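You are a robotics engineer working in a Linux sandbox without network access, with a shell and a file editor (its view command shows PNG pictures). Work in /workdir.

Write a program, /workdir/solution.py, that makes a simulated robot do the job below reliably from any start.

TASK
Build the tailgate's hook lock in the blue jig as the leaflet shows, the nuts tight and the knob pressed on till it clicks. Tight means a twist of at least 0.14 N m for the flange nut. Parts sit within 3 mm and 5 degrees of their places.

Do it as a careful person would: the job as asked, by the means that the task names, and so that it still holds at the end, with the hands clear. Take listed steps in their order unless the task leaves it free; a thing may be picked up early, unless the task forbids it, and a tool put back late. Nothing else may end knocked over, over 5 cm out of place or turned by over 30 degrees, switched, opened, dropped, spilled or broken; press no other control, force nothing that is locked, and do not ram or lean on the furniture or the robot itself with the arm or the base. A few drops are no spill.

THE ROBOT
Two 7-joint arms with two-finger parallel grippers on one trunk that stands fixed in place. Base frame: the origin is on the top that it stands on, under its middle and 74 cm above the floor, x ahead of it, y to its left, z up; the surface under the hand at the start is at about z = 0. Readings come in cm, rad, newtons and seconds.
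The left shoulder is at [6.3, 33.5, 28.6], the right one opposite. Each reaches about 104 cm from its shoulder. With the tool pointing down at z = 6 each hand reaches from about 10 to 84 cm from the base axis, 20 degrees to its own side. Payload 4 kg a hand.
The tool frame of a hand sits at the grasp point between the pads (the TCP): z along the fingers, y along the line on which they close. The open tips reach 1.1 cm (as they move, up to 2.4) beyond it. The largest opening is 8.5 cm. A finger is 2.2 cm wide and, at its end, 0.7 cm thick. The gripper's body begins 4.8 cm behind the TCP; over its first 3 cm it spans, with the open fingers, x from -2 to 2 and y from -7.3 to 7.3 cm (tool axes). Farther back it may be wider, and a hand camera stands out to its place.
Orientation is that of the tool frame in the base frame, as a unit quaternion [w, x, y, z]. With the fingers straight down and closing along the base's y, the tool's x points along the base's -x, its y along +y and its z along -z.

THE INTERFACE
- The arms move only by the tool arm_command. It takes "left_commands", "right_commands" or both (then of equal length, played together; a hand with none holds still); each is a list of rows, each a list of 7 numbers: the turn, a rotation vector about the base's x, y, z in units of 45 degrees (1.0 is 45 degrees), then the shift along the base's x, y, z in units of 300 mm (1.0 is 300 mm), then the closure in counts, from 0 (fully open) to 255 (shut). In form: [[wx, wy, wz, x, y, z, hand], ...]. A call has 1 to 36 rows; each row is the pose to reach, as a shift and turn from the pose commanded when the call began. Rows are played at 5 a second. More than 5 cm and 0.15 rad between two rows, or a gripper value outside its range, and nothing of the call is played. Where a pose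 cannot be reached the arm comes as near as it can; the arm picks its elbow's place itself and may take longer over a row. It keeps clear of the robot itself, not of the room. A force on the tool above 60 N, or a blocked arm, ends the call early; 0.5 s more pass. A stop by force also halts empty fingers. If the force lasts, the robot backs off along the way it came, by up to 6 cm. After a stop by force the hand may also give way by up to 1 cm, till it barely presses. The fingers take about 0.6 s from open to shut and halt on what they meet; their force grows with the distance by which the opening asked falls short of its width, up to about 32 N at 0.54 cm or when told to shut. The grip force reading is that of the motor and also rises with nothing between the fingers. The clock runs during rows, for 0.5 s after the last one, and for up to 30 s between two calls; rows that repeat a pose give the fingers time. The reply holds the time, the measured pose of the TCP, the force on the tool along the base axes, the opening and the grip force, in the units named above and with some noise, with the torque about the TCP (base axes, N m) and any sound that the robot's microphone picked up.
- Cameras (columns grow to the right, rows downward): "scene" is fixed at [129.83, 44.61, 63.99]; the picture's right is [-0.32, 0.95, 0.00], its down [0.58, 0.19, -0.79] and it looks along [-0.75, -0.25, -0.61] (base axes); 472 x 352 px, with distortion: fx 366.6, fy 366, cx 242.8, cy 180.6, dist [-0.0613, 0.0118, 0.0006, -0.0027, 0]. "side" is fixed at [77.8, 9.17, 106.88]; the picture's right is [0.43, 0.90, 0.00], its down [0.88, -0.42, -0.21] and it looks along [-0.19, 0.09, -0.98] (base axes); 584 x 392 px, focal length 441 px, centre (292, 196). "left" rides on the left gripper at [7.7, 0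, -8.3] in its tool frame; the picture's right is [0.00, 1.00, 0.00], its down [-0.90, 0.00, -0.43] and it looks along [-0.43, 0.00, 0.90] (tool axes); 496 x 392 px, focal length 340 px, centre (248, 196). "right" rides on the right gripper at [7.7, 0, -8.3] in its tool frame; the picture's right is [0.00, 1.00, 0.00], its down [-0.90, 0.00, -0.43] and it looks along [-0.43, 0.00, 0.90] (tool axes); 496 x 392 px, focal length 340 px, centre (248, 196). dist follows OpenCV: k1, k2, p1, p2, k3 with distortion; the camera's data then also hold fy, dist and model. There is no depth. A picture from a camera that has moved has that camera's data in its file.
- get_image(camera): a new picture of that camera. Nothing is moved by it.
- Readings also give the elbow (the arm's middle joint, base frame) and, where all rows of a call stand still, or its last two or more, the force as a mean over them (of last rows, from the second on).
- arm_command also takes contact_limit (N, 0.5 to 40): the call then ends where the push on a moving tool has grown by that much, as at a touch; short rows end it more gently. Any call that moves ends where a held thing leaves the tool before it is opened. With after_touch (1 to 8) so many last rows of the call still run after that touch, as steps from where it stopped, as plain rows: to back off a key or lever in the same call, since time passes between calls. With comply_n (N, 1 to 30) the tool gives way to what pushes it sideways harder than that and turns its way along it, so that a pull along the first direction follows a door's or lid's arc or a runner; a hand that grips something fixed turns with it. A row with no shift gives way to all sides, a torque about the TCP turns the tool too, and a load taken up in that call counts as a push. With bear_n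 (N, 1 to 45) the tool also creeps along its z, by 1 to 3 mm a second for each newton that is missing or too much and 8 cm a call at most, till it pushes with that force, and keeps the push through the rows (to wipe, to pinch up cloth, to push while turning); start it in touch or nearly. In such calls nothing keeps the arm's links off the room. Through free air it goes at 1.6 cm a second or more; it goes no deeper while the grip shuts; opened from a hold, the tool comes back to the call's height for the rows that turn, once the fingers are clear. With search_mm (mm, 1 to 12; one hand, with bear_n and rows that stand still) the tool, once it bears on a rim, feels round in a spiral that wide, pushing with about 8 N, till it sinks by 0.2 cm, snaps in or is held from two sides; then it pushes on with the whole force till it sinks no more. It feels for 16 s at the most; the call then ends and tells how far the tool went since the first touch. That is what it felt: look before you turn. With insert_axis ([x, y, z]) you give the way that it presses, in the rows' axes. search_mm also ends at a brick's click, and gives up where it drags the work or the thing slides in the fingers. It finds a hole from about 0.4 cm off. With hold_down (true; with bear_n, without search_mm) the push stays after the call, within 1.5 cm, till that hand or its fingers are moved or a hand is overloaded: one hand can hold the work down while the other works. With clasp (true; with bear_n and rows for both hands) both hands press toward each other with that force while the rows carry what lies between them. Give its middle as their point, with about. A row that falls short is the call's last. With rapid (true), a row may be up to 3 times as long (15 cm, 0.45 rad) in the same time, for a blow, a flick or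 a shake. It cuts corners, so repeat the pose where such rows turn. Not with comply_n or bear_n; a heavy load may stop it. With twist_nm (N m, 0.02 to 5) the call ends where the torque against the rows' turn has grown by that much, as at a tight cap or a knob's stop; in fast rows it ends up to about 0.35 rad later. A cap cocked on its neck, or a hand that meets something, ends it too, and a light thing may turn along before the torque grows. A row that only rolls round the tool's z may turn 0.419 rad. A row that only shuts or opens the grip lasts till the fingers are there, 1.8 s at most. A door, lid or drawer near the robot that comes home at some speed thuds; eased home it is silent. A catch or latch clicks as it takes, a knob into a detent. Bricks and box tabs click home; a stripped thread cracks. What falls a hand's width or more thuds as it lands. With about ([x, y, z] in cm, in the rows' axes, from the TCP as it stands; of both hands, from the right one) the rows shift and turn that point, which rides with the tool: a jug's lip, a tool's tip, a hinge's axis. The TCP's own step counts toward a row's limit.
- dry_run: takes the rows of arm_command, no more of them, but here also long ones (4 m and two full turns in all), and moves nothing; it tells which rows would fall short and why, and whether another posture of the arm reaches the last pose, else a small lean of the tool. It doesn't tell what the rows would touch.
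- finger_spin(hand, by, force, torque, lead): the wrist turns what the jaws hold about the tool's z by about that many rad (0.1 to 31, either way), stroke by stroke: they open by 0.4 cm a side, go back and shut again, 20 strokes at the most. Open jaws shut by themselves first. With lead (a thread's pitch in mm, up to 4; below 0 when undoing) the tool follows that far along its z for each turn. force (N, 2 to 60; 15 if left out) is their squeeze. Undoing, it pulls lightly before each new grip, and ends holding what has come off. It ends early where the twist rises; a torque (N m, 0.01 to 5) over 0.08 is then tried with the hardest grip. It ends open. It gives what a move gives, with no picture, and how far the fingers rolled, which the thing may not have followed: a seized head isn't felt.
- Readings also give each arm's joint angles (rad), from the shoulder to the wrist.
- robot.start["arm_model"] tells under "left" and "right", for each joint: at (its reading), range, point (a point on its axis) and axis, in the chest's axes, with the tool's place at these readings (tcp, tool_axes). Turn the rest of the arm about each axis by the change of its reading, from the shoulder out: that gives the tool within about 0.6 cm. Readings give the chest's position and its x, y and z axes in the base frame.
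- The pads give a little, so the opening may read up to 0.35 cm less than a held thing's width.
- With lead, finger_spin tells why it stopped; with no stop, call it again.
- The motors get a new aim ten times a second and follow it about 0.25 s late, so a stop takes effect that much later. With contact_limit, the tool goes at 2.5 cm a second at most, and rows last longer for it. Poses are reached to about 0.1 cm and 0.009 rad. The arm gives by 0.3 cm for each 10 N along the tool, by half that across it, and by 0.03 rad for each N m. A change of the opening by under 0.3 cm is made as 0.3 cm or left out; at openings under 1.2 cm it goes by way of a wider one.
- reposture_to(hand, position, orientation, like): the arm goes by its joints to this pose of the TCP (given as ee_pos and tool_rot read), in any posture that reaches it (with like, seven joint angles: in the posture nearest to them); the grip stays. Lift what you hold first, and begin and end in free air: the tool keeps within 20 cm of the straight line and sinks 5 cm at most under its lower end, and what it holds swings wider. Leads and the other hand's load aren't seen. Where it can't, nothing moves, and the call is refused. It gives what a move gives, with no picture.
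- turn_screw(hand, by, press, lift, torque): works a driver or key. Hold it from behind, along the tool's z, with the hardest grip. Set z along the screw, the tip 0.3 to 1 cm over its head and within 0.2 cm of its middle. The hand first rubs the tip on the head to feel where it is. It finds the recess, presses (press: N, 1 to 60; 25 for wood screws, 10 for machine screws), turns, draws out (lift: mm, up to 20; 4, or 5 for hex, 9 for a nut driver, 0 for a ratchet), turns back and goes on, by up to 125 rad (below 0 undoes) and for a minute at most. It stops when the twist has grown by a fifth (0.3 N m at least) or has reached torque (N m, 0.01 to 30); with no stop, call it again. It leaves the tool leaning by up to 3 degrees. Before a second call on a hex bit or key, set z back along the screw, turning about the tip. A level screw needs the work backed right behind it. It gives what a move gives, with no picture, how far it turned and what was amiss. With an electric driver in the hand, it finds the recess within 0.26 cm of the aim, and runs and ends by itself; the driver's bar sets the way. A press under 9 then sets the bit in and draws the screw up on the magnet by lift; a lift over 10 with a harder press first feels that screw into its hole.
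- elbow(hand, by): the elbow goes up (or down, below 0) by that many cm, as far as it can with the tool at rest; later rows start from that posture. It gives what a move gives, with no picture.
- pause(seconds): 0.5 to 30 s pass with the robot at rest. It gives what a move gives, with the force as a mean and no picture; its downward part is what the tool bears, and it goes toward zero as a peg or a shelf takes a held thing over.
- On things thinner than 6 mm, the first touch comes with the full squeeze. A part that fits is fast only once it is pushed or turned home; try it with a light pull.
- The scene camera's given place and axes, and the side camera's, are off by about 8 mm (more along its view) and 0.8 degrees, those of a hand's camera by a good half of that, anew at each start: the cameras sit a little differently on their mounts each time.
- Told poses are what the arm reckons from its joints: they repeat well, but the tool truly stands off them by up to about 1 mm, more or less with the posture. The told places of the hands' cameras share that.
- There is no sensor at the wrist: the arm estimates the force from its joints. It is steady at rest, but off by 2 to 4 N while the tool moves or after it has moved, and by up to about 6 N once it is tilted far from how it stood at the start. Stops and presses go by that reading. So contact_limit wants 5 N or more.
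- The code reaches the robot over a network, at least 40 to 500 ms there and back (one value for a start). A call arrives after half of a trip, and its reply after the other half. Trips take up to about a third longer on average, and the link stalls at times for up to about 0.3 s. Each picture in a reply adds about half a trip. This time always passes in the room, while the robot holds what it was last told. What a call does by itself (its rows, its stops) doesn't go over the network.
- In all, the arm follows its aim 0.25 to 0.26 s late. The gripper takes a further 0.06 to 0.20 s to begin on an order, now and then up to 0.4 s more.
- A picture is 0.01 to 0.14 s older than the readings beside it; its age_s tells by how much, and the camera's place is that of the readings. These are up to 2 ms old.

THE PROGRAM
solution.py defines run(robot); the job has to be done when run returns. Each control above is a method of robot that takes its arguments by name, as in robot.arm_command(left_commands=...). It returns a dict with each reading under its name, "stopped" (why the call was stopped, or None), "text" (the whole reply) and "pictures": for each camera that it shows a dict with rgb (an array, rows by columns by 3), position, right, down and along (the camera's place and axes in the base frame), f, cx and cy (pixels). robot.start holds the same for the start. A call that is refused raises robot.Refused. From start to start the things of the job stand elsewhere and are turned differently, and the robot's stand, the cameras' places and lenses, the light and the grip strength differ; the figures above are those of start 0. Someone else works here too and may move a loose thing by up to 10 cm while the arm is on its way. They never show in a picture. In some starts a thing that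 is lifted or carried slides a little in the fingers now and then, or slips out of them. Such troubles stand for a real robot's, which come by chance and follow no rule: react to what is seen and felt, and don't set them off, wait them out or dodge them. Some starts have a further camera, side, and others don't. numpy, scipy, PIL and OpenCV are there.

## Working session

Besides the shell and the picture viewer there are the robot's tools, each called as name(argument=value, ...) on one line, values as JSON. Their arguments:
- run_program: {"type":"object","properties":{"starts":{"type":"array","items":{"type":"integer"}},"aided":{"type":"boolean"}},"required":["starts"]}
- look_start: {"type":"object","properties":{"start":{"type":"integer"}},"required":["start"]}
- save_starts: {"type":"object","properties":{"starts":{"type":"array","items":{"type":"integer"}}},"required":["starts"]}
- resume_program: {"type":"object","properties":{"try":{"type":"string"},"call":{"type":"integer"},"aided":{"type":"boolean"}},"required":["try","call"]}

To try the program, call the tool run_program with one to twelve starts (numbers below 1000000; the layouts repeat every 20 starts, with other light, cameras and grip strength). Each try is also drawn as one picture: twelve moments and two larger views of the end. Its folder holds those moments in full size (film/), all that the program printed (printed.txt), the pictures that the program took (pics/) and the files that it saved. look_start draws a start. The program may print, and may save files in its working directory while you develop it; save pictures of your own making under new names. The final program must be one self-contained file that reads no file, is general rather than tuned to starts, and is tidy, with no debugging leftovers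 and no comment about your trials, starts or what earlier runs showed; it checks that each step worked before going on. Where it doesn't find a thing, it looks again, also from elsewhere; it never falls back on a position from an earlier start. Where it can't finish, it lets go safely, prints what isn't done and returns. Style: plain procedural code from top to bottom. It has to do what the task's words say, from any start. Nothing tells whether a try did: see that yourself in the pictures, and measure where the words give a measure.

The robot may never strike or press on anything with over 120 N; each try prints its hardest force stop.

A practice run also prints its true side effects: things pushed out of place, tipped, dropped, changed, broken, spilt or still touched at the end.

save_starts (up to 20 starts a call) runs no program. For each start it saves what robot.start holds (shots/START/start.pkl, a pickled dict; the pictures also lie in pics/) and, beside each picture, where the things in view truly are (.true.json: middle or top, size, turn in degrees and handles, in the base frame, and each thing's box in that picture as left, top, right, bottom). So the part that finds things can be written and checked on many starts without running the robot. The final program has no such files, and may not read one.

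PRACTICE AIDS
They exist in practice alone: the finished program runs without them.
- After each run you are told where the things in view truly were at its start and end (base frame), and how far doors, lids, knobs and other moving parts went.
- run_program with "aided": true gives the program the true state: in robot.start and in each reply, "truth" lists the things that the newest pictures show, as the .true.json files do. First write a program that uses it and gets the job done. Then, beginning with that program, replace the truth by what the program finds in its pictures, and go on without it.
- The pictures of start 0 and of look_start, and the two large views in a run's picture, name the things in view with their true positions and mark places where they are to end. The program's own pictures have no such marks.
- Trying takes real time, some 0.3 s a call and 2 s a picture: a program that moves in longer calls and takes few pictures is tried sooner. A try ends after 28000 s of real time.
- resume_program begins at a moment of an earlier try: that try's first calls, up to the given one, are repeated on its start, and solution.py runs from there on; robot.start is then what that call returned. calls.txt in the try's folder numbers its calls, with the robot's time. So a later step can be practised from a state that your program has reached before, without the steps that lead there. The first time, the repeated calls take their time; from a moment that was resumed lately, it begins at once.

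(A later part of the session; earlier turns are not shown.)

```bash
cd /workdir && cat src/i_build.py src/r_run.py dev.py x_run.py lg.sh ed.py build.py lv.py sv.py t.py
```

```text
# ---------------------------------------------------------------- The leaflet's steps

# Each part, the step whose part it goes on, its place there, and the heights over that place at which it threads on.
STEPS = [
    ("back plate", None, NEST[:3, 3], (0.5,)),
    ("buffer", 0, (*STUDS[2], 0.25), (5.2, 3.3)),
    ("bush", 0, (*STUDS[0], 0.25), (5.2, 3.3)),
    ("bush", 0, (*STUDS[1], 0.25), (5.2, 3.3)),
    ("washer", 2, (0, 0, 0), (5.2, 3.3)),
    ("washer", 3, (0, 0, 0), (5.2, 3.3)),
    ("lever", 3, (0, 0, 0.4), (4.8, 2.9)),
    ("hook", 2, (0, 0, 0.4), (4.8, 2.9, 1.8)),
    ("link bar", 0, (0, TAILS[0][1], 1.65), (0,)),
    ("link pin", 8, (-3.4, 0, -0.9), (1.7, 0.9)),
    ("link pin", 8, (3.4, 0, -0.9), (1.7, 0.9)),
    ("collar", 2, (0, 0, 1.4), (3.8, 1.9)),
    ("collar", 3, (0, 0, 1.4), (3.8, 1.9)),
    ("cover plate", 0, (0, 0, 3.55), (1.9,)),
    ("nut", 0, (*STUDS[0], 3.8), (1.7,)),
    ("nut", 0, (*STUDS[1], 3.8), (1.7,)),
    ("nut", 0, (*STUDS[2], 3.8), (1.7,)),
    ("safety pin", 13, (*PIN_HOLE, -3.55), (3.8, 1.65, 0.25)),
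    ("knob", 6, (8, 0, 1), (1.8,)),
]


def goal_of(number):
    """Where a step's part is to go, from how the parts under it sit."""
    kind, base, place, _ = STEPS[number]
    yaw = yaw_of(S.jig.pose if base is None or kind in ("hook", "lever") else S.built[0].pose)
    spot = apply(S.jig.pose if base is None else S.built[base].pose, place)
    if kind == "link bar":
        ends = np.array([apply(S.built[7].pose, (0.8, -3.2, 1)), apply(S.built[6].pose, (-0.8, -3.2, 1))])
        spot, yaw = ends.mean(0), np.arctan2(*(ends[1] - ends[0])[1::-1])
    return flat(*spot, yaw)


def find_lock(views):
    """Fits the jig and all that is built to the views, and then the lock alone, which has some play in the jig."""
    if S.held is not None:
        views = [SimpleNamespace(**{**vars(view), "blockers": view.blockers + solids(S.shapes[S.held.kind], view.tool @ S.grip)})
                 for view in views]
    for things, slack in (([S.jig, *S.built], (0.1, 0.1, 0.03, 1e-4, 1e-4, 0.002)), (S.built, (0.05, 0.05, 1e-4, 1e-4, 1e-4, 0.005))):
        if things:
            motion = fit([part_of(thing) for thing in things], views, S.jig.pose, slack, obstacles(*things))
            note("lock", change(S.jig.pose, motion @ S.jig.pose))
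            for thing in things:
                thing.pose = motion @ thing.pose


def settle(thing, views):
    """Measures how a part has come to sit in the lock, and tells how well it matches."""
    blockers = obstacles(thing)
    pivot = flat(*thing.pose[:3, 3], yaw_of(thing.pose))
    motion = fit([part_of(thing)], views, pivot, (0.05, 0.05, 0.002, 1e-4, 1e-4, 0.02), blockers)
    note("settle", thing.kind, change(thing.pose, motion @ thing.pose))
    thing.pose = motion @ thing.pose
    return support(*part_of(thing), views, blockers)


def build_in(number, plan):
    """Takes the held part to its place and lowers it there; tells whether it went home."""
    thing, tight, views = S.held, STEPS[number][3], []
    lift = tight[0] + 0.8
    for height in (lift + 4, lift):
        if not travel(raised(goal_of(number) @ plan.spin, height) @ inv(S.grip)):
            return False
        views.append(snap())
        if not check_grip(views[-1]):
            return False
        find_lock(views)
    goal = goal_of(number) @ plan.spin
    short = 0.3 if thing.kind == "washer" else 0
    glide(raised(goal, lift) @ inv(S.grip))
    if thing.kind in SPECIAL:
        SPECIAL[thing.kind](goal)
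    else:
        left = lower(raised(goal, short), list(np.subtract(tight, short)))
        note("left", left, reading("ft_force"), S.reply["stopped"])
        check_grip(snap())
        note("seat", change(goal, tool() @ S.grip))
        if left > 0.2:
            return False
    let_go(plan.width)
    thing.pose = goal
    views = [snap()]
    find_lock(views)
    thing.built = True
    S.built.append(thing)
    note("match", settle(thing, views))
    return True


def do_step(number):
    kind = STEPS[number][0]
    for _ in range(7):
        goal = raised(goal_of(number), 0.3 * (kind == "washer"))
        things = loose(kind)
        if not things:
            return False
        thing = min(things, key=lambda thing: thing.misses + (thing.match < 0.8) + abs(norm((thing.pose[:3, 3] - shoulder())[:2]) - 48) / 50)
        rest = frame((0, 0, thing.pose[2, 3] - S.table), thing.pose[:3, :3])
        plan = pick(thing, goal)
        if plan is None:
            thing.misses += 1
            if S.held is not None:
                return False
        elif plan.spin is None:
            if not set_down(rest, plan, goal):
                return False
        else:
            return build_in(number, plan)
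    return False


def set_up(robot):
    vars(S).clear()
    vars(S).update(robot=robot, reply=robot.start, shapes=make_shapes(), things=[], built=[], held=None, closure=0,
                   table=0.0, mount=MOUNT, slips=[], wood=None)
    S.jig, S.leaflet = new_thing("jig", np.eye(4)), new_thing("leaflet", np.eye(4))
    views = fixed_views(robot.start["pictures"])
    seen = find_jig(views, pose_grid(np.arange(25, 80), np.arange(-30, 31), np.arange(24) * np.pi / 24))
    S.side = 1 if S.jig.pose[1, 3] > 0 else -1
    facings = np.pi * (S.side > 0) + np.linspace(-0.5, 0.5, 21)
    seen = find_leaflet(views, pose_grid(np.arange(30, 75), np.arange(-22, 23), facings)) and seen
    S.own = own_solids()
    S.home = frame((42, 24 * S.side, 24), attitude(0, 0))
    return seen


def survey():
    rest_other_arm()
    views = view_jig()
    S.wood = wood_tint(views)
    for view in views:
        view.wood = S.wood
    find_jig(views)
    ok = calibrate(views)
    views += view_table()
    find_leaflet(views)
    take_stock(views, (51, 14 * S.side), (57, 30))
    note("missing", missing())
    if missing():
        take_stock(view_table(5.0), (51, 14 * S.side), (57, 30))
        note("missing", missing())
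    return ok
import pickle, time, copy, os, traceback, glob
np.set_printoptions(precision=3, suppress=True, linewidth=200)
def log(*a):
    with open('log.txt', 'a') as f: print(*a, file=f)
def note(*a): log('   #', *[round(float(x), 3) if isinstance(x, (float, np.floating)) else x for x in a])
def short(t):
    import re
    t = re.sub(r' \((left|right) hand\)', '', t).replace('the force on the tool changed by as much as was asked', 'TOUCH'); return re.sub('; the commanded pose.*', '', t)[:300]
class Spy:
    def __init__(s, robot, n=0): s.r = robot; s.start = robot.start; s.Refused = robot.Refused; s.n = n
    def __getattr__(s, name):
        def call(**kw):
            s.n += 1
            try: r = getattr(s.r, name)(**kw)
            except s.Refused as e:
                s.n -= 1; log(s.n, name, 'REFUSED', str(e)[:200], np.array(kw.get('position', 0)), np.array(kw.get('like', 0)), S.reply[S.hand + '_joint angles']); raise
            h = getattr(S, 'hand', 'left')
            if name == 'get_image': log(s.n, 'image', kw['camera']); s.truth = r.get('truth'); return r
            rows = kw.get(h + '_commands'); opt = {k: v for k, v in kw.items() if 'commands' not in k and k not in ('hand', 'orientation', 'like', 'position')}
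            d = f"{len(rows)}r d={np.array(rows[-1][3:6]) * 30} w={np.array(rows[-1][:3]) * np.pi / 4} g={rows[-1][6]}" if rows else ''
            if h + '_ee_pos' in r:
                extra = [l for l in r['text'].split('\n') if l.strip() and not l.startswith(('left_', 'right_', 't:', 'chest', 'left joints', 'right joints', 'stop'))]
                log(s.n, f"t={r['t']}", name[:6], d, opt or '', '->', r[h + '_ee_pos'], 'F', r[h + '_ft_force'], 'T', r[h + '_torque'], 'op', r[h + '_opening'], r[h + '_gripper_force'], short(r['stopped'] or ''), '|', ' / '.join(extra)[:400])
            return r
        return call
def state():
    d = {k: v for k, v in vars(S).items() if k not in ('robot', 'shapes', 'reply')}
    d['reply'] = {k: v for k, v in S.reply.items() if k not in ('pictures', 'truth')}; return d
def checkpoint(tag):
    os.makedirs('cp', exist_ok=True); pickle.dump(state(), open(f'cp/{S.robot.n}.pkl', 'wb')); log('CHECKPOINT', S.robot.n, tag)
def restore(robot, run, n):
    vars(S).clear(); vars(S).update(pickle.load(open(f'/workdir/runs/{run}/cp/{n}.pkl', 'rb'))); S.shapes = make_shapes(); S.robot = Spy(robot, n); S.aim = getattr(S, 'aim', tool())
_make_view, _snap = make_view, snap
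def make_view(picture):
    global LAST; LAST = picture; return _make_view(picture)
def snap():
    v = _snap(); os.makedirs('views', exist_ok=True)
    pickle.dump(({k: x for k, x in LAST.items() if k != 'rgb'}, cv2.imencode('.png', LAST['rgb'])[1], v.opening, state()), open(f'views/{S.robot.n}.pkl', 'wb')); return v
def moment(q, load=0.0):
    up, fo = np.sin(q[..., 1]), np.sin(q[..., 1] + q[..., 3]); T = pose_at(q); out = unit((T[..., :3, 3] - WRIST * T[..., :3, 2] - shoulder()) * (1, 1, 0))
    ha = (T[..., :3, 2] * out).sum(-1)
    return 9.81 * (2.05 * up + .97 * fo + .31 * ha) + load * (.4208 * up + .3143 * fo + .31 * ha)
def wide_grip(view):
    body, pose = S.shapes[S.held.kind], view.tool @ S.grip; pivot = view.tool @ frame((0, 0, tip_at(view.opening) - 0.9)); best = []
    for a in (0, -.1, .1, -.2, .2, -.3, .3):
        for b in (0, -.1, .1):
            p = pivot @ frame(turn=rot([b, a, 0])) @ inv(pivot) @ pose
            p = fit([(body, p)], [view], pivot, (.05, .05, .05, .05, .05, .05), reaches=(12, 8, 5, 3, 2, 1.5)) @ p; best.append((support(body, p, [view]), p))
    m, p = max(best, key=lambda x: x[0]); return m, change(np.eye(4), inv(pivot) @ p @ inv(pose) @ pivot)
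def run(robot):
    if robot.start['t'] > 0:
        def gap(c):
            r = pickle.load(open(f'/workdir/runs/{c[0]}/cp/{c[1]}.pkl', 'rb'))['reply']
            return sum(norm(np.subtract(r[h + '_joint angles'], robot.start[h + '_joint angles'])) for h in ('left', 'right')) if 'left_joint angles' in robot.start else abs(r['t'] - robot.start['t'])
        c = min([l.split() for l in open('/workdir/resume.txt') if l.strip()], key=gap); restore(robot, c[0], int(c[1])); print('resumed', c, round(gap(c), 3))
    else:
        set_up(Spy(robot)); print(survey(), len(loose()))
    try:
        for number in range(len(S.built), LAST_STEP):
            checkpoint(f'step {number} {STEPS[number][0]}')
            if not do_step(number): print('failed', number); break
    except Exception: traceback.print_exc(); log(traceback.format_exc())
    checkpoint('end'); print(len(S.built), S.reply['t'], time.process_time())
LAST_STEP = 14
LAST_STEP = 19
def tru(word): return [(t['name'], t.get('centre')) for t in S.robot.truth or [] if word in t['name']]
def x_nut(goal):
    def left(): return (tool() @ S.grip)[2, 3] - goal[2, 3]
    glide(goal @ inv(S.grip), .08, contact_limit=6); note('nut touch', left()); snap(); note(tru('nut'))
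    if sum(t.kind == 'nut' for t in S.built) == 1:
        play(np.zeros((2, 6)), bear_n=9, search_mm=2, insert_axis=[0, 0, -1]); note('searched', left())
    for k in range(6):
        take(S.robot.finger_spin(hand=S.hand, by=3 if k == 0 else 25, lead=1.5, torque=.25))
        snap(); note('spin', left(), reading('joint angles')[6], tru('nut'))
        if S.reply['stopped'] and ('nothing' in S.reply['stopped'] or 'twist' in S.reply['stopped'] or 'torque' in S.reply['stopped']): break
    S.closure = 254
def x_knob(goal):
    def left(): return (tool() @ S.grip)[2, 3] - goal[2, 3]
    glide(goal @ inv(S.grip), .08, contact_limit=6); note('knob touch', left()); snap(); note(tru('knob'))
    play(np.zeros((2, 6)), bear_n=9, search_mm=2, insert_axis=[0, 0, -1]); note('searched', left())
    for f in (15, 22, 30):
        play(np.zeros((6, 6)), bear_n=f, insert_axis=[0, 0, -1]); snap(); note('pressed', f, left(), tru('knob'))
        if 'click' in S.reply['text']: break
SPECIAL = {'nut': x_nut, 'knob': x_knob}
#!/bin/bash
# lg.sh run from to
awk -v a=${2:-0} -v b=${3:-99999} '{ if ($1 ~ /^[0-9]+$/) n=$1; if (n>=a && n<=b) print }' /workdir/runs/$1/log.txt | grep -v ' image ' | sed -e 's/ w=\[[^]]*\]//; s/ T \[[^]]*\]//; s/ arm_co//; s/ | $//; s/  */ /g; s/contact_limit/cl/; s/ (right hand)//; s/ (left hand)//; s/the force on the tool changed.*/TOUCH/' | cut -c1-${4:-260}
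def sub(f, a, b):
    f = '/workdir/' + (f if f.endswith('.py') else [g for g in __import__('glob').glob('src/' + f + '_*.py', root_dir='/workdir')][0])
    s = open(f).read(); assert s.count(a) == 1, (f, s.count(a), a); open(f, 'w').write(s.replace(a, b))
def redef(f, text):
    """replace a top-level def by name"""
    import re
    f = '/workdir/' + [g for g in __import__('glob').glob('src/' + f + '_*.py', root_dir='/workdir')][0]
    name = re.match(r'def (\w+)', text.strip()).group(1); s = open(f).read()
    m = re.search(r'^def ' + name + r'\(.*?(?=\n\n\n|\n*\Z)', s, re.S | re.M); assert m, name
    open(f, 'w').write(s[:m.start()] + text.strip() + s[m.end():])
import sys,glob
src=''.join(open(f).read() for f in sorted(glob.glob('/workdir/src/[a-y]_*.py')))
open('/workdir/core.py','w').write(src)
for f in sys.argv[1:]: src+='\n\n'+open(f).read()
open('/workdir/solution.py','w').write(src)
exec(open('/workdir/sv.py').read())
def view_at(run, n):
    pic, png, op, st = pickle.load(open(f'/workdir/runs/{run}/views/{n}.pkl', 'rb')); vars(S).clear(); vars(S).update(st); S.shapes = SHAPES
    v = make_view({**pic, 'rgb': cv2.imdecode(png, 1)}); v.told, v.opening, v.wood = v.camera, op, S.wood; v.truth = pic.get('truth'); return placed(v)
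def cp(run, n):
    vars(S).clear(); vars(S).update(pickle.load(open(f'/workdir/runs/{run}/cp/{n}.pkl', 'rb'))); S.shapes = SHAPES
def show(run, n, s=2, gain=1.3, crop=None, lines=True):
    v = view_at(run, n); ms = [(t.kind, t.pose if t is not S.held else v.tool @ S.grip) for t in S.things if t.kind != 'leaflet']
    bl = [x for k, p in ms for x in solids(S.shapes[k], p)]
    return draw(v, ms if lines else [], s, crop, gain, bl)
def nums(run): return sorted(int(f.split('/')[-1][:-4]) for f in glob.glob(f'/workdir/runs/{run}/views/*.pkl'))
if __name__ == '__main__' and len(__import__('sys').argv) > 2:
    import sys
    run = sys.argv[1]; ns = [int(x) for x in sys.argv[2:]]
    ns = nums(run)[ns[0]:] if ns[0] < 0 else ns
    mont([show(run, n, 2 if len(ns) < 5 else 1) for n in ns], '/workdir/v/a.png', 2 if len(ns) < 5 else 4, 1, [str(n) for n in ns])
exec(open('/workdir/core.py').read())
import pickle, glob, json, time
from mont import mont
np.set_printoptions(precision=3, suppress=True, linewidth=200)
SHAPES = make_shapes()
def unslim(d):
    v = SimpleNamespace(**d); v.image = d['rgb'].astype(np.float32) / 2; v.rgb = np.clip(v.image, 0, 255).astype(np.uint8); return v
def load(n):
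    f = sorted(glob.glob(f'/workdir/runs/00[789]_start{n}/survey.pkl') + glob.glob(f'/workdir/runs/*_start{n}/survey.pkl'))[-1]
    st, vs = pickle.load(open(f, 'rb')); vars(S).clear(); vars(S).update(st); S.shapes = SHAPES
    return [placed(unslim(d)) for d in vs]
def draw(v, ms, s=2, crop=None, gain=1.5, bl=()):
    im = cv2.resize(cv2.convertScaleAbs(np.clip(v.image, 0, 255).astype(np.uint8)[..., ::-1], alpha=gain), None, fx=s, fy=s, interpolation=cv2.INTER_CUBIC)
    for m, T in ms:
        P, _ = outline(S.shapes[m] if isinstance(m, str) else m, T, v, bl)
        for u in (project(v, P) + .5) * s - .5: cv2.circle(im, (int(u[0] * 8), int(u[1] * 8)), 4, (255, 0, 255), -1, cv2.LINE_AA, 3)
    if crop is not None:
        u = project(v, np.array(crop[0], float)); w = crop[1]; x, y = int(np.clip(u[0] - w, 0, 496 - 2 * w)), int(np.clip(u[1] - w, 0, 392 - 2 * w)); im = im[y * s:(y + 2 * w) * s, x * s:(x + 2 * w) * s]
    return im
NAMES = {'back plate': 'back plate', 'lock hook': 'hook', 'lock lever': 'lever', 'link bar': 'link bar', 'pivot bush': 'bush', 'thrust washer': 'washer', 'spacer collar': 'collar', 'link pin': 'link pin', 'rubber buffer': 'buffer', 'cover plate': 'cover plate', 'safety pin': 'safety pin', 'flange nut': 'nut'}
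def truths(n):
    out = {}
    for f in glob.glob(f'/workdir/shots/{n % 20}/pics/*.true.json'):
        for t in json.load(open(f))['things']:
            if t['name'] in NAMES: out[tuple(t['centre'])] = (NAMES[t['name']], t)
    return list(out.values())
exec(open('sv.py').read())
import sys, os
def world(n):
    f = f'v/world{n}.pkl'
    V = load(n)
    if not os.path.exists(f):
        take_stock(V, (51, 14 * S.side), (57, 30)); pickle.dump([(t.kind, t.pose) for t in loose()], open(f, 'wb'))
    else:
        for k, p in pickle.load(open(f, 'rb')): new_thing(k, p)
    return V
def fake(T):
    S.reply = {f'{S.hand}_ee_pos': T[:3, 3], f'{S.hand}_tool_rot': np.roll(Rotation.from_matrix(T[:3, :3]).as_quat(), 1), f'{S.hand}_joint angles': joints_for(T)[0], f'{S.hand}_opening': 2}
if __name__ == '__main__':
  for n in map(int, sys.argv[1:]):
    world(n); t0 = time.time(); out = []
    S.built = []
    for k, (kind, *_) in enumerate(STEPS):
        goal = goal_of(k); g = raised(goal, .3 if kind == 'washer' else 0)
        th = loose(kind)[0]; t1 = time.time()
        p = choose_grasp(th, g); m = middle_of(th)
        if p is None: out.append(f"NONE {kind}[{m[0]:.0f},{m[1]:.0f}]")
        elif p.cost > 5 or p.spin is None:
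            out.append(f"{'S:' if p.spin is None else ''}{kind}[{m[0]:.0f},{m[1]:.0f}] c{p.cost:.1f} l{np.degrees(np.arcsin((th.pose @ p.hold)[2, 0])):.0f} w{p.width}" + (f" M{shoulder_load(th.pose @ p.hold, 5.3):.1f}" if k == 0 else ''))
            if p.spin is None:
                S.held = th; S.grip = inv(p.hold); fake(raised(th.pose @ p.hold, 4)); rest = frame((0, 0, th.pose[2, 3] - S.table), th.pose[:3, :3])
                sp = spare_place(th, rest, p.width, g); S.held = None
                if sp is None: out[-1] += ' NOSPOT'
                else: th.pose = sp; p = choose_grasp(th, g); out[-1] += f" ->{sp[0, 3]:.0f},{sp[1, 3]:.0f} c{p.cost:.1f}{'AGAIN' if p.spin is None else ''}"
        if time.time() - t1 > 8: out.append(f"slow {kind} {time.time() - t1:.0f}")
        th.pose = goal; th.built = True; S.built.append(th)
    print(n, f"{time.time() - t0:.0f}s", ' | '.join(out), flush=True)
```

```bash
cd /workdir && ls runs | tail -8; grep -n CHECKPOINT runs/021_start8/log.txt | tail -8; ./lg.sh 021_start8 400 2000 420 | sed -n '/step 14/,$p' | head -120
```

```text
019_start8
020_start8
021_start0
021_start1
021_start12
021_start4
021_start8
021_start9
531:CHECKPOINT 311 step 12 collar
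573:CHECKPOINT 334 step 13 cover plate
614:CHECKPOINT 357 step 14 nut
664:CHECKPOINT 387 step 15 nut
737:CHECKPOINT 435 step 16 nut
808:CHECKPOINT 480 step 17 safety pin
852:CHECKPOINT 506 step 18 knob
898:CHECKPOINT 544 end
```

View /workdir/start0/pics/000_scene.png

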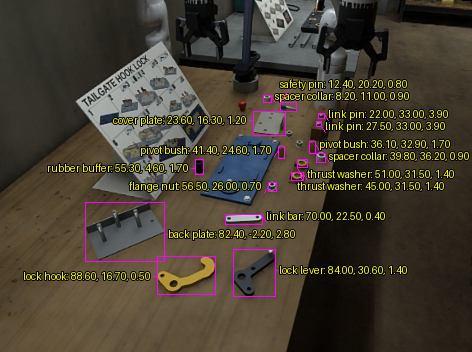

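```bash
cd /workdir && ./lg.sh 021_start8 372 480 480 | grep -v -E "repost|# (lock|review)" | cut -c1-480
```

```text
372 t=712.8 2r d=[ 0.018 -0.021 -3.941] g=254 -> [54.28, 15.73, 10.07] F [-0.8, -0.4, -1.3] op 1.67 28.8 
 # grip nut 0.88 0.88 [ 0.002 -0.001 0. 0. 0. 0. ] 1.67
374 t=714.5 1r d=[-0. 0.034 -0.025] g=254 -> [54.26, 15.74, 10.08] F [-0.6, -0.5, -1.6] op 1.67 29.0 
375 t=720.1 32r d=[ 0.001 0.009 -2.517] g=254 {'cl': 6} -> [54.3, 15.71, 8.55] F [0.1, -0.4, -0.7] op 1.67 28.7 stopped in row 24: TOUCH
 # nut touch 1.026
 # [('flange nut', [6.7, 12.7, 0.7]), ('flange nut', [54.3, 15.8, 6.5]), ('flange nut', [27.2, 23.5, 0.7])]
377 t=737.4 finger {'by': 3, 'lead': 1.5, 'torque': 0.25} -> [54.23, 15.79, 8.48] F [0.1, 0.4, -0.7] op 2.62 0.3 | fingers rolled: 3.002 / strokes: 3
 # spin 0.956 1.382 [('flange nut', [6.7, 12.7, 0.7]), ('flange nut', [54.3, 15.8, 6.4]), ('flange nut', [27.2, 23.5, 0.7])]
379 t=797.1 finger {'by': 25, 'lead': 1.5, 'torque': 0.25} -> [54.22, 15.8, 8.3] F [-0.6, -0.5, -1.3] op 2.62 0.1 | fingers rolled: 14.486 / strokes: 6
 # spin 0.777 2.911 [('flange nut', [6.7, 12.7, 0.7]), ('flange nut', [54.3, 15.7, 6.1]), ('flange nut', [27.2, 23.5, 0.7])]
381 t=867.3 finger {'by': 25, 'lead': 1.5, 'torque': 0.25} -> [54.26, 15.73, 7.92] F [-0.5, 1.4, -0.3] op 2.62 0.0 | fingers rolled: 15.708 / strokes: 6
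 # spin 0.397 2.902 [('flange nut', [6.7, 12.7, 0.7]), ('flange nut', [54.3, 15.7, 5.7]), ('flange nut', [27.2, 23.5, 0.7])]
383 t=903.5 finger {'by': 25, 'lead': 1.5, 'torque': 0.25} -> [54.23, 15.68, 7.82] F [-0.2, -0.5, -0.8] op 2.62 0.0 the twist at the wrist rose to the torque asked for | fingers rolled: 4.712 / strokes: 4
 # spin 0.296 0.794 [('flange nut', [6.7, 12.7, 0.7]), ('flange nut', [54.2, 15.7, 5.6]), ('flange nut', [27.2, 23.5, 0.7])]
385 t=904.9 2r d=[0. 0. 0.] g=180 -> [54.23, 15.68, 7.81] F [-0.3, -0.4, -0.8] op 2.62 0.1 
386 t=906.0 2r d=[0. 0. 2.376] g=180 -> [54.25, 15.76, 10.24] F [-1.2, 0.2, -2.1] op 2.62 0.1 
 # settle nut [ 0.01 -0.061 -0. 0. -0. -0.003]
 # match 0.668
CHECKPOINT 387 step 15 nut
388 t=907.6 1r d=[0.014 0.056 1.56 ] g=180 -> [54.27, 15.85, 11.77] F [-0.6, 0.0, -1.3] op 2.62 0.0 
390 t=911.6 1r d=[ 0.021 0.011 -2.973] g=180 -> [29.32, 26.44, 8.76] F [-0.7, 0.8, -0.7] op 2.62 0.1 
392 t=913.2 3r d=[-2.378 -6.58 0.002] g=180 -> [26.97, 19.91, 8.76] F [-0.9, 0.7, -0.1] op 2.62 0.1 
 # plan nut 5.369 False [27.4 23.414 2.89 ] -8.0
394 t=914.7 2r d=[ 0.449 3.534 -3.922] g=180 -> [27.41, 23.36, 4.81] F [-0.5, -1.5, -0.5] op 2.62 0.0 
395 t=916.4 5r d=[-0.003 0.016 -1.943] g=180 {'cl': 9} -> [27.37, 23.43, 2.92] F [-0.8, -1.2, -0.5] op 2.62 0.1 
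396 t=917.8 2r d=[0. 0. 0.] g=254 -> [27.38, 23.42, 2.93] F [-0.8, -1.2, -0.5] op 1.67 28.7 
398 t=920.2 7r d=[-0.008 0.001 4.022] g=254 -> [27.41, 23.43, 6.91] F [-1.0, -0.4, -2.6] op 1.67 28.5 
 # grip nut 0.945 0.945 [-0.01 -0.006 0. -0. -0.001 -0. ] 1.67
400 t=924.5 1r d=[0.021 0.007 0.93 ] g=254 -> [27.45, 23.43, 7.9] F [0.5, -0.8, -1.7] op 1.67 28.7 
402 t=929.9 1r d=[-0.021 -0.002 -2.966] g=254 -> [59.02, 29.89, 4.93] F [-0.2, 0.4, -0.8] op 1.67 29.2 
 # grip nut 0.804 0.804 [-0.004 -0.002 0.001 0. -0. -0. ] 1.67
404 t=933.2 11r d=[-0.002 -0.004 -2.073] g=254 {'cl': 6} -> [59.04, 29.91, 2.92] F [-0.7, -0.3, 2.1] op 1.67 29.2 
405 t=934.5 2r d=[0. 0. 0.] g=180 -> [58.98, 29.88, 2.77] F [-0.7, -0.6, -1.2] op 2.51 0.0 
406 t=935.6 2r d=[-0.031 -0.008 2.432] g=180 -> [58.93, 29.9, 5.26] F [-0.8, -1.3, -1.4] op 2.51 0.1 
409 t=946.6 3r d=[6.898 1.293 0.026] g=180 -> [62.42, 30.72, 8.73] F [-0.4, -0.2, -1.0] op 2.51 0.0 
 # plan nut 0.006 True [58.998 30.102 2.773] 0.075
411 t=948.2 2r d=[-3.455 -0.557 -4.029] g=180 -> [58.96, 30.12, 4.74] F [0.0, -0.4, -0.4] op 2.51 0.1 
412 t=950.0 5r d=[ 0.011 -0.005 -1.957] g=180 {'cl': 9} -> [59.0, 30.14, 2.74] F [-0.8, -0.2, 0.6] op 2.51 0.1 
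413 t=951.3 2r d=[0. 0. 0.] g=254 -> [59.0, 30.13, 2.75] F [-0.8, -0.2, 0.3] op 1.67 29.0 
415 t=953.6 7r d=[0.001 0.012 3.991] g=254 -> [59.08, 30.15, 6.77] F [0.2, -1.1, -2.3] op 1.67 29.0 
 # grip nut 0.892 0.892 [ 0.032 0.004 0.001 0. -0.001 0. ] 1.67
 # grip nut 0.849 0.849 [ 0.005 0.003 0. 0. -0. -0. ] 1.67
419 t=964.5 2r d=[ 0.032 -0.032 -3.944] g=254 -> [45.91, 15.7, 10.06] F [-0.1, -0.3, -0.5] op 1.67 28.6 
 # grip nut 0.884 0.884 [ 0.006 -0.003 0. 0. 0. -0. ] 1.67
421 t=966.4 1r d=[-0.011 0.009 -0.004] g=254 -> [45.91, 15.69, 10.07] F [0.3, -0.3, -0.5] op 1.67 28.3 
422 t=971.8 32r d=[-0.015 0.012 -2.516] g=254 {'cl': 6} -> [45.88, 15.66, 8.54] F [-1.4, -0.8, 0.5] op 1.67 29.2 stopped in row 23: TOUCH
 # nut touch 1.022
 # [('flange nut', [6.7, 12.7, 0.7]), ('flange nut', [54.2, 15.7, 5.6]), ('flange nut', [45.8, 15.7, 6.5])]
424 t=989.3 2r d=[0. 0. 0.] g=254 {'bear_n': 9, 'search_mm': 2, 'insert_axis': [0, 0, -1]} -> [45.85, 15.68, 8.44] F [-1.6, -2.1, 6.9] op 1.67 28.8 | the left tool went since the first touch: [0.0, 0.0, -0.08]
 # searched 0.922
425 t=998.3 finger {'by': 3, 'lead': 1.5, 'torque': 0.25} -> [45.93, 15.96, 8.23] F [0.7, -1.4, 5.5] op 2.7 0.2 | fingers rolled: 3.002 / strokes: 2
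 # spin 0.712 2.89 [('flange nut', [6.7, 12.7, 0.7]), ('flange nut', [54.2, 15.7, 5.6]), ('flange nut', [45.8, 15.7, 6.4])]
427 t=1068.9 finger {'by': 25, 'lead': 1.5, 'torque': 0.25} -> [45.84, 15.67, 8.01] F [-0.8, -1.1, -0.4] op 2.62 0.0 | fingers rolled: 15.708 / strokes: 6
 # spin 0.492 2.841 [('flange nut', [6.7, 12.7, 0.7]), ('flange nut', [54.2, 15.7, 5.6]), ('flange nut', [45.8, 15.7, 6.1])]
429 t=1139.5 finger {'by': 25, 'lead': 1.5, 'torque': 0.25} -> [45.83, 15.69, 7.74] F [0.1, -1.0, -1.5] op 2.62 0.1 | fingers rolled: 15.708 / strokes: 6
 # spin 0.222 2.84 [('flange nut', [6.7, 12.7, 0.7]), ('flange nut', [54.2, 15.7, 5.6]), ('flange nut', [45.8, 15.7, 5.7])]
431 t=1174.1 finger {'by': 25, 'lead': 1.5, 'torque': 0.25} -> [45.79, 15.74, 7.66] F [-0.3, 0.0, -0.6] op 2.62 0.0 the twist at the wrist rose to the torque asked for | fingers rolled: 3.368 / strokes: 4
 # spin 0.143 0.646 [('flange nut', [6.7, 12.7, 0.7]), ('flange nut', [54.2, 15.7, 5.6]), ('flange nut', [45.8, 15.7, 5.6])]
433 t=1175.5 2r d=[0. 0. 0.] g=180 -> [45.79, 15.74, 7.66] F [-0.2, 0.1, -0.6] op 2.62 0.0 
434 t=1176.7 2r d=[0. 0. 2.418] g=180 -> [45.74, 15.74, 10.1] F [0.3, -0.7, -2.5] op 2.62 0.2 
 # settle nut [-0.043 -0.019 -0. 0. -0. -0.002]
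 # match 0.571
CHECKPOINT 435 step 16 nut
436 t=1178.3 1r d=[-0.035 0. 1.167] g=180 -> [45.75, 15.73, 11.26] F [-0.3, 0.1, -1.3] op 2.62 0.0 
438 t=1183.3 2r d=[ 0.002 0.015 -3.058] g=180 -> [10.24, 15.63, 8.27] F [-1.1, -1.3, -0.1] op 2.62 0.0 
440 t=1184.9 3r d=[ 0.959 -7.302 -1.022] g=180 -> [11.22, 8.32, 7.24] F [-2.0, -0.3, -1.4] op 2.62 0.0 
 # plan nut 6.618 False [ 7.256 12.61 2.817] -24.0
442 t=1186.7 3r d=[-3.956 4.287 -2.322] g=180 -> [7.26, 12.66, 4.9] F [-0.7, -1.2, 0.5] op 2.62 0.0 
443 t=1188.5 6r d=[-0.001 -0.015 -2.093] g=180 {'cl': 9} -> [7.29, 12.58, 2.84] F [-2.0, -1.9, 0.0] op 2.62 0.0 
444 t=1190.0 2r d=[0. 0. 0.] g=254 -> [7.28, 12.59, 2.84] F [-2.0, -1.7, 0.2] op 1.67 29.0 
446 t=1192.3 7r d=[ 0.01 -0.008 4.011] g=254 -> [7.32, 12.58, 6.83] F [-1.2, -1.6, -1.3] op 1.67 28.7 
 # grip nut 0.917 0.917 [ 0.016 -0.007 0.001 -0. -0.001 -0. ] 1.67
 # grip nut 0.902 0.902 [-0.003 0.002 0.001 0. -0.001 -0. ] 1.67
450 t=1199.4 10r d=[-0.059 0.058 -2.079] g=254 {'cl': 6} -> [23.41, 0.48, 2.82] F [-1.0, -1.1, 0.8] op 1.67 28.6 stopped in row 10: TOUCH
451 t=1200.7 2r d=[0. 0. 0.] g=180 -> [23.41, 0.48, 2.82] F [-1.0, -1.0, 0.6] op 2.51 0.0 
452 t=1201.9 2r d=[0. 0. 2.484] g=180 -> [23.38, 0.52, 5.31] F [-2.4, -0.7, -1.7] op 2.51 0.1 
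453 t=1205.5 10r d=[0.241 2.997 3.377] g=180 -> [23.63, 3.52, 8.62] F [-1.3, -0.3, 0.0] op 2.51 0.1 
455 t=1207.1 3r d=[-1.277 -6.891 0.06 ] g=180 -> [22.26, -3.36, 8.66] F [-1.1, 0.7, -0.2] op 2.51 0.0 
 # plan nut 0.011 True [23.01 0.009 2.765] 0.136
457 t=1208.7 2r d=[ 0.679 3.392 -3.972] g=180 -> [22.99, 0.04, 4.66] F [-0.4, -1.5, -0.8] op 2.51 0.1 
458 t=1210.4 5r d=[ 0.006 -0.009 -1.946] g=180 {'cl': 9} -> [23.02, 0.03, 2.77] F [0.8, -0.3, -0.2] op 2.51 0.1 
459 t=1211.9 2r d=[0. 0. 0.] g=254 -> [23.01, 0.04, 2.74] F [0.8, -0.2, -0.2] op 1.67 29.2 
461 t=1214.2 7r d=[-0.002 0.017 3.981] g=254 -> [22.92, 0.04, 6.72] F [0.3, -0.2, -2.5] op 1.67 28.8 
 # grip nut 0.877 0.877 [ 0.028 0.005 0. 0. -0.001 0. ] 1.67
 # grip nut 0.809 0.809 [ 0.004 0.004 0. 0. -0. 0. ] 1.67
465 t=1221.1 2r d=[ 0.024 0.062 -3.974] g=254 -> [50.08, 13.19, 10.06] F [0.3, 0.4, -0.7] op 1.67 29.2 
 # grip nut 0.851 0.851 [-0.002 -0.003 0. 0. 0. 0. ] 1.67
467 t=1222.9 1r d=[-0.008 -0.021 -0.014] g=254 -> [50.06, 13.19, 10.05] F [-0.1, -0.1, -0.4] op 1.67 28.8 
468 t=1227.7 32r d=[-0.014 -0.01 -2.504] g=254 {'cl': 6} -> [49.96, 13.12, 8.57] F [-0.8, -0.6, 0.7] op 1.67 28.5 stopped in row 20: TOUCH
 # nut touch 1.034
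 # [('flange nut', [50.0, 13.1, 6.5]), ('flange nut', [54.2, 15.7, 5.6]), ('flange nut', [45.8, 15.7, 5.6])]
470 t=1245.2 finger {'by': 3, 'lead': 1.5, 'torque': 0.25} -> [49.99, 13.09, 8.55] F [-0.6, -0.6, -1.1] op 2.62 0.0 | fingers rolled: 3.002 / strokes: 3
 # spin 1.014 1.302 [('flange nut', [50.0, 13.1, 6.4]), ('flange nut', [54.2, 15.7, 5.6]), ('flange nut', [45.8, 15.7, 5.6])]
472 t=1305.7 finger {'by': 25, 'lead': 1.5, 'torque': 0.25} -> [50.08, 13.06, 8.2] F [-1.6, -0.6, -0.4] op 2.62 0.1 | fingers rolled: 14.661 / strokes: 6
 # spin 0.664 2.941 [('flange nut', [50.0, 13.1, 6.1]), ('flange nut', [54.2, 15.7, 5.6]), ('flange nut', [45.8, 15.7, 5.6])]
474 t=1375.3 finger {'by': 25, 'lead': 1.5, 'torque': 0.25} -> [50.08, 13.08, 7.83] F [0.6, -1.2, -1.4] op 2.62 0.1 | fingers rolled: 15.708 / strokes: 6
 # spin 0.294 2.92 [('flange nut', [50.1, 13.1, 5.7]), ('flange nut', [54.3, 15.7, 5.6]), ('flange nut', [45.9, 15.7, 5.6])]
476 t=1412.3 finger {'by': 25, 'lead': 1.5, 'torque': 0.25} -> [50.07, 13.16, 7.81] F [-0.8, -0.7, -0.8] op 2.62 0.2 the twist at the wrist rose to the torque asked for | fingers rolled: 4.259 / strokes: 4
 # spin 0.273 0.677 [('flange nut', [50.1, 13.2, 5.6]), ('flange nut', [54.3, 15.8, 5.6]), ('flange nut', [45.9, 15.8, 5.6])]
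478 t=1413.7 2r d=[0. 0. 0.] g=180 -> [50.07, 13.16, 7.81] F [-0.8, -0.6, -0.7] op 2.62 0.1 
479 t=1414.8 2r d=[0. 0. 2.369] g=180 -> [49.99, 13.19, 10.24] F [-0.7, -1.0, -0.6] op 2.62 0.1 
 # settle nut [-0.011 0.015 0. 0. 0. -0.004]
 # match 0.56
CHECKPOINT 480 step 17 safety pin
```

```bash
cd /workdir && ls runs/021_start8; cat runs/021_start8/printed.txt; ./lg.sh 021_start8 480 600 240 | grep -v -E "# (lock)" | cut -c1-240
```

```text
calls.txt
cp
film
film.png
log.txt
pics
printed.txt
solution.py
views
True 21
failed 18
18 1515.2 75.248113243
 # settle nut [-0.011 0.015 0. 0. 0. -0.004]
 # match 0.56
CHECKPOINT 480 step 17 safety pin
481 t=1417.2 2r d=[0. 0. 0.] g=165 -> [49.99, 13.19, 10.2] F [-0.6, -1.0, -0.7] op 3.04 0.1 
482 t=1419.1 6r d=[-0.039 0.015 15.002] g=165 -> [50.0, 13.22, 25.21] F [0.6, 0.3, -1.8] op 3.04 0.1 
483 t=1424.1 repost -> [21.64, -8.04, 25.18] F [1.0, 0.3, -1.2] op 3.04 0.0 
484 t=1426.0 5r d=[ -0.011 -0.054 -13.4 ] g=165 -> [21.59, -8.12, 11.79] F [0.6, -0.9, -0.3] op 3.04 0.1 
486 t=1427.3 2r d=[-4.658 -1.329 -1.683] g=165 -> [16.95, -9.44, 10.15] F [0.5, -0.6, -0.5] op 3.04 0.0 
 # review safety pin 1.071 [18.295 -4.827 0.373] True
 # plan safety pin 4.819 True [21.399 -9.646 3.392] 6.699
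488 t=1429.4 3r d=[ 4.443 -0.212 -4.07 ] g=165 -> [21.41, -9.67, 6.03] F [0.4, -0.6, -0.5] op 3.04 0.1 
489 t=1431.4 7r d=[-0.003 0.007 -2.649] g=165 {'cl': 9} -> [21.42, -9.62, 3.39] F [0.7, -1.1, -1.0] op 3.04 0.1 
490 t=1432.9 2r d=[0. 0. 0.] g=254 -> [21.43, -9.62, 3.42] F [0.8, -1.1, -0.6] op 2.17 28.6 
492 t=1435.2 7r d=[0.017 0.013 4.02 ] g=254 -> [21.37, -9.67, 7.43] F [1.2, 0.2, -1.8] op 2.17 29.0 
 # grip safety pin 0.932 0.932 [ 0.025 0.038 -0.019 -0.001 -0.004 -0.008] 2.17
494 t=1438.0 8r d=[-0.042 -0.035 21.007] g=254 -> [21.36, -9.65, 28.46] F [1.3, -0.4, -1.8] op 2.17 29.1 
494 reposture_to REFUSED it found no way there; nothing moved [42.086 17.91 28.43 ] [-0.486 0.707 0. 2.299 -1.349 1.569 3.016] [1.391, 0.396, -0.058, 1.482, 0.337, 1.34, -0.675]
495 t=1444.7 repost -> [20.48, 8.58, 20.52] F [-2.1, -2.1, -1.3] op 2.17 29.1 
496 t=1450.9 repost -> [42.09, 17.9, 28.41] F [1.0, -3.1, -1.5] op 2.17 29.2 
497 t=1452.9 5r d=[ -0.004 0.01 -12.669] g=254 -> [42.15, 17.92, 15.75] F [1.8, -2.6, -1.5] op 2.17 28.5 
 # grip safety pin 0.964 0.964 [ 0.004 0.01 -0.001 -0. 0.002 -0.002] 2.17
499 t=1454.4 2r d=[ 0.058 -0.019 -3.995] g=254 -> [42.13, 17.88, 11.73] F [0.8, -0.9, -1.5] op 2.17 28.6 
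 # grip safety pin 0.956 0.956 [ 0.023 -0.007 -0.033 -0.001 -0.002 0.001] 2.17
501 t=1455.9 1r d=[ 0.03 -0.03 -0.022] g=254 -> [42.12, 17.88, 11.7] F [2.1, -2.2, -0.8] op 2.17 28.7 
502 t=1463.8 36r d=[ 0.019 -0.006 -4.644] g=254 {'cl': 6} -> [42.19, 17.91, 7.17] F [0.9, -3.1, 2.5] op 2.17 28.7 
 # left 0.053 [ 0.9 -3.1 2.5] None
 # grip safety pin 0.942 0.942 [-0.006 -0.016 0.015 0. 0.002 0.003] 2.17
 # seat [ 0.016 0.026 0.046 -0.003 -0.003 -0.003]
504 t=1465.4 2r d=[0. 0. 0.] g=165 -> [42.22, 17.83, 7.08] F [1.7, -2.9, 0.5] op 3.04 0.0 
505 t=1467.2 6r d=[ 0.024 -0.031 8.133] g=165 -> [42.21, 17.81, 15.19] F [1.5, -2.9, -2.4] op 3.04 0.0 
 # settle safety pin [ 0.014 -0.044 0. 0. 0. 0. ]
 # match 0.467
CHECKPOINT 506 step 18 knob
507 t=1469.1 2r d=[0. 0. 0.] g=141 -> [42.21, 17.8, 15.2] F [1.7, -2.7, -2.4] op 3.84 0.2 
508 t=1470.8 5r d=[-0.005 -0.017 14.989] g=141 -> [42.17, 17.77, 30.29] F [0.7, -1.5, -2.1] op 3.84 0.0 
509 t=1479.1 repost -> [42.0, 23.98, 30.22] F [-0.8, -1.0, -1.9] op 3.84 0.1 
510 t=1480.4 3r d=[ 0. 0.02 -6.22] g=141 -> [41.99, 24.03, 23.89] F [-0.9, -0.2, -0.6] op 3.84 0.2 
511 t=1481.4 1r d=[ 0.003 -0.009 0.033] g=141 -> [41.97, 24.0, 23.95] F [-0.9, -0.2, -0.6] op 3.84 0.0 
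512 t=1482.4 1r d=[0.009 0. 0.015] g=141 -> [41.97, 24.0, 23.95] F [-0.9, 0.0, -0.5] op 3.84 0.0 
513 t=1483.3 1r d=[0.009 0. 0.015] g=141 -> [41.95, 24.02, 24.05] F [-1.1, 0.1, 0.1] op 3.84 0.1 
 # plan knob 1.583 True [ 1.389 18.001 4.105] -24.0
514 t=1484.3 1r d=[ 0.015 -0.006 -0.015] g=141 -> [41.96, 24.02, 24.04] F [-1.2, -0.1, 0.0] op 3.84 0.0 
515 t=1485.5 1r d=[ 0.012 -0.006 -0.012] g=141 -> [42.02, 24.0, 23.99] F [-0.2, 0.0, -0.5] op 3.84 0.0 
516 t=1486.4 1r d=[-0.006 0. 0.003] g=141 -> [42.01, 24.0, 23.99] F [-0.1, -0.1, -0.5] op 3.84 0.1 
517 t=1487.4 1r d=[-0.003 0. 0.003] g=141 -> [42.02, 24.0, 23.99] F [-0.9, 0.2, -0.4] op 3.84 0.2 
518 t=1488.4 1r d=[-0.006 0. 0.003] g=141 -> [42.02, 24.0, 23.99] F [-0.9, 0.2, -0.4] op 3.84 0.2 
 # plan knob 1.583 True [ 1.389 18.001 4.105] -24.0
519 t=1489.4 1r d=[-0.006 0. 0.003] g=141 -> [42.01, 24.0, 23.99] F [-0.8, 0.5, -0.4] op 3.84 0.0 
520 t=1490.5 1r d=[-0.003 0. 0.003] g=141 -> [42.01, 24.01, 23.97] F [-0.1, -0.2, -0.3] op 3.84 0.1 
521 t=1491.5 1r d=[-0.003 -0.003 0.009] g=141 -> [42.04, 24.04, 24.04] F [-1.5, -0.6, -1.1] op 3.84 0.1 
522 t=1492.4 1r d=[-0.012 -0.012 -0.012] g=141 -> [42.0, 24.02, 23.99] F [-0.9, -1.1, -1.1] op 3.84 0.0 
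523 t=1493.4 1r d=[ 0. -0.006 0.003] g=141 -> [42.0, 24.02, 23.99] F [-0.9, -1.0, -1.2] op 3.84 0.0 
 # plan knob 1.583 True [ 1.389 18.001 4.105] -24.0
524 t=1494.4 1r d=[ 0. -0.006 0.003] g=141 -> [42.0, 24.02, 24.0] F [-0.8, -1.0, -1.0] op 3.84 0.0 
525 t=1495.5 1r d=[ 0. -0.006 0. ] g=141 -> [42.04, 23.92, 23.99] F [-0.1, 0.0, -0.3] op 3.84 0.1 
526 t=1496.6 1r d=[-0.012 0.024 0.003] g=141 -> [42.0, 24.03, 23.99] F [-0.7, -0.1, 0.2] op 3.84 0.0 
527 t=1497.5 1r d=[ 0. -0.009 0.003] g=141 -> [41.98, 24.02, 23.99] F [-0.3, -0.6, 0.1] op 3.84 0.0 
528 t=1498.5 1r d=[ 0.006 -0.006 0.003] g=141 -> [41.99, 24.02, 24.0] F [-0.4, -0.6, 0.1] op 3.84 0.2 
 # plan knob 1.583 True [ 1.389 18.001 4.105] -24.0
529 t=1499.6 1r d=[ 0.003 -0.006 0. ] g=141 -> [42.07, 23.95, 23.99] F [-1.2, -0.9, -1.4] op 3.84 0.1 
530 t=1500.8 1r d=[-0.021 0.015 0.003] g=141 -> [41.94, 23.97, 24.0] F [-1.4, -1.0, -0.8] op 3.84 0.1 
531 t=1501.8 1r d=[0.018 0.009 0. ] g=141 -> [41.98, 23.95, 23.98] F [-1.7, -0.8, 0.0] op 3.84 0.0 
532 t=1502.7 1r d=[0.006 0.015 0.006] g=141 -> [41.98, 23.95, 23.99] F [-1.9, -0.8, 0.0] op 3.84 0.0 
533 t=1503.7 1r d=[0.006 0.015 0.003] g=141 -> [42.09, 24.02, 23.97] F [-1.1, -0.1, -1.0] op 3.84 0.1 
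 # plan knob 1.583 True [ 1.389 18.001 4.105] -24.0
534 t=1504.7 1r d=[-0.027 -0.006 0.009] g=141 -> [42.08, 24.02, 23.97] F [-1.1, -0.2, -1.0] op 3.84 0.1 
535 t=1505.9 1r d=[-0.024 -0.006 0.009] g=141 -> [41.98, 23.95, 23.99] F [-0.2, -1.1, -0.5] op 3.84 0.0 
536 t=1506.9 1r d=[0.006 0.015 0.003] g=141 -> [41.97, 23.97, 23.99] F [-0.4, -1.0, 0.2] op 3.84 0.0 
537 t=1507.9 1r d=[0.009 0.009 0.003] g=141 -> [41.98, 23.97, 23.99] F [-0.4, -0.9, 0.1] op 3.84 0.0 
538 t=1508.9 1r d=[0.006 0.009 0.003] g=141 -> [42.02, 24.07, 24.0] F [-0.5, -0.8, -0.9] op 3.84 0.0 
 # plan knob 1.583 True [ 1.389 18.001 4.105] -24.0
539 t=1509.8 1r d=[-0.006 -0.021 0. ] g=141 -> [42.02, 24.08, 24.02] F [-0.5, -1.0, -0.9] op 3.84 0.1 
540 t=1511.1 1r d=[-0.006 -0.024 -0.006] g=141 -> [41.96, 23.95, 24.0] F [-0.5, -0.8, -0.5] op 3.84 0.0 
541 t=1512.1 1r d=[0.012 0.015 0. ] g=141 -> [41.97, 23.96, 24.01] F [-0.5, -0.8, -0.6] op 3.84 0.0 
542 t=1513.1 1r d=[ 0.009 0.012 -0.003] g=141 -> [42.02, 24.09, 24.01] F [0.0, -1.3, -0.4] op 3.84 0.0 
543 t=1514.1 1r d=[-0.006 -0.027 -0.003] g=141 -> [42.06, 23.98, 23.99] F [-0.1, 0.1, -0.7] op 3.84 0.0 
 # plan knob 1.583 True [ 1.389 18.001 4.105] -24.0
544 t=1515.2 1r d=[-0.018 0.006 0.003] g=141 -> [42.06, 23.99, 23.98] F [-0.1, 0.2, -0.7] op 3.84 0.0 
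CHECKPOINT 544 end
```

```bash
cd /workdir && ./lg.sh 021_start0 0 2000 260 | sed -n '/step 17/,$p' | cut -c1-260 | head -70
```

```text
CHECKPOINT 481 step 17 safety pin
482 t=1498.3 2r d=[0. 0. 0.] g=165 -> [50.0, 13.17, 10.17] F [0.2, 0.5, 0.2] op 3.0 0.1 
483 t=1499.4 1r d=[-0.018 0.013 2.351] g=165 -> [50.01, 13.17, 12.54] F [1.5, 2.0, -0.5] op 3.05 0.1 
484 t=1502.9 repost -> [17.98, 14.45, 12.55] F [-0.5, 0.0, 2.1] op 3.05 0.1 
485 t=1504.1 2r d=[-0.052 0.003 -3.025] g=165 -> [17.94, 14.4, 9.52] F [1.1, 0.5, 0.5] op 3.05 0.2 
487 t=1506.2 3r d=[-6.73 0.698 1.816] g=165 -> [11.16, 15.09, 11.33] F [0.5, 0.8, 0.9] op 3.05 0.1 
 # review safety pin 1.0 [12.51 23.122 0.334] True
 # plan safety pin 2.293 True [12.811 17.308 3.166] -16.711
489 t=1508.2 2r d=[ 1.622 2.187 -5.3 ] g=165 -> [12.76, 17.29, 6.03] F [0.6, 1.2, -0.3] op 3.05 0.1 
490 t=1510.7 8r d=[ 0.015 0.006 -2.869] g=165 {'cl': 9} -> [12.78, 17.28, 3.12] F [1.0, 1.1, 1.3] op 3.0 0.0 
491 t=1512.1 2r d=[0. 0. 0.] g=254 -> [12.77, 17.29, 3.14] F [0.8, 1.2, 1.7] op 2.21 31.7 
493 t=1514.8 7r d=[-0.022 -0.007 3.992] g=254 -> [12.75, 17.29, 7.16] F [0.3, 0.5, -0.9] op 2.21 32.1 
 # grip safety pin 0.837 0.837 [ 0.001 -0.021 -0.068 0.002 -0.012 0.007] 2.21
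495 t=1517.6 6r d=[-0.014 0. 15.014] g=254 -> [12.72, 17.34, 22.24] F [-0.3, 0.7, 0.2] op 2.21 31.6 
495 reposture_to REFUSED it found no way there; nothing moved [40.782 15.285 22.16 ] [ 1.271 0.476 0. 2.448 1.508 1.135 -2.904] [1.025, 0.08, -0.08, 2.155, -0.03, 1.271, 0.576]
496 t=1524.0 repost -> [30.01, 25.22, 21.45] F [-1.5, -0.8, 0.0] op 2.21 31.7 
497 t=1530.0 repost -> [40.81, 15.3, 22.17] F [-1.7, 0.2, -2.3] op 2.21 31.4 
498 t=1531.2 3r d=[-0.028 -0.015 -6.373] g=254 -> [40.77, 15.18, 18.53] F [-1.0, 1.5, -1.8] op 2.21 32.0 | left hand out of reach, approached as far as the arm can: row 2 (row 2: joint 7 at its end (1 is at the shoulder); short by 0.6 cm and 0.0 rad)
 # grip safety pin 0.909 0.909 [-0.023 -0.031 -0.054 0.002 0.003 0.006] 2.21
 # lock [ 0.017 0.046 -0.045 0. 0. 0.002]
 # lock [ 0.019 -0.003 0. 0. 0. 0. ]
500 t=1533.2 3r d=[ 0.124 0.151 -6.773] g=254 -> [40.79, 15.09, 18.26] F [-1.6, -0.3, -2.2] op 2.21 31.9 | left hand out of reach, approached as far as the arm can: row 1 (row 1: joint 7 at its end (1 is at the shoulder); short by 1.9 cm and 0.0 rad)
 # grip safety pin 0.925 0.925 [ 0.014 0.003 -0.024 0. -0. 0.001] 2.21
 # lock [-0. -0.009 -0.036 0. 0. 0. ]
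 # lock [ 0.019 -0.001 0. 0. 0. -0. ]
502 t=1535.3 3r d=[ 0.135 0.242 -6.563] g=254 -> [40.89, 15.08, 17.9] F [-1.7, -1.5, -0.6] op 2.21 32.3 | left hand out of reach, approached as far as the arm can: row 1 (row 1: joint 7 at its end (1 is at the shoulder); short by 1.9 cm and 0.017 rad)
503 t=1536.3 36r d=[ 0.035 0.252 -8.838] g=254 {'cl': 6} -> [40.89, 15.03, 17.93] F [-1.6, -1.4, -0.8] op 2.21 32.3 | left hand out of reach, approached as far as the arm can: row 1 (row 1: joint 7 at its end (1 is at the shoulder); short by 0.4 cm and 0.017 r
503mmand REFUSED row 1 steps farther than a row can; nothing moved 0 0 [1.187, 0.628, -0.098, 2.445, 1.573, 1.178, -3.06]
Traceback (most recent call last):
 File "solution.py", line 1559, in run
 if not do_step(number): print('failed', number); break
 ~~~~~~~^^^^^^^^
 File "solution.py", line 1460, in do_step
 return build_in(number, plan)
 File "solution.py", line 1426, in build_in
 left = lower(raised(goal, short), list(np.subtract(tight, short)))
 File "solution.py", line 1326, in lower
 if not play(steps, cl=6):
 ~~~~^^^^^^^^^^^^^^^^^^^^^^^^
 File "solution.py", line 508, in play
 ran = take(S.robot.arm_command(**{f"{S.hand}_commands": rows}, **options))
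 ~~~~~~~~~~~~~~~~~~~^^^^^^^^^^^^^^^^^^^^^^^^^^^^^^^^^^^^^^^^^^^
 File "solution.py", line 1510, in call
 try: r = getattr(s.r, name)(**kw)
 ~~~~~~~~~~~~~~~~~~^^^^^^
Refused: row 1 steps farther than a row can; nothing moved

CHECKPOINT 503 end
```

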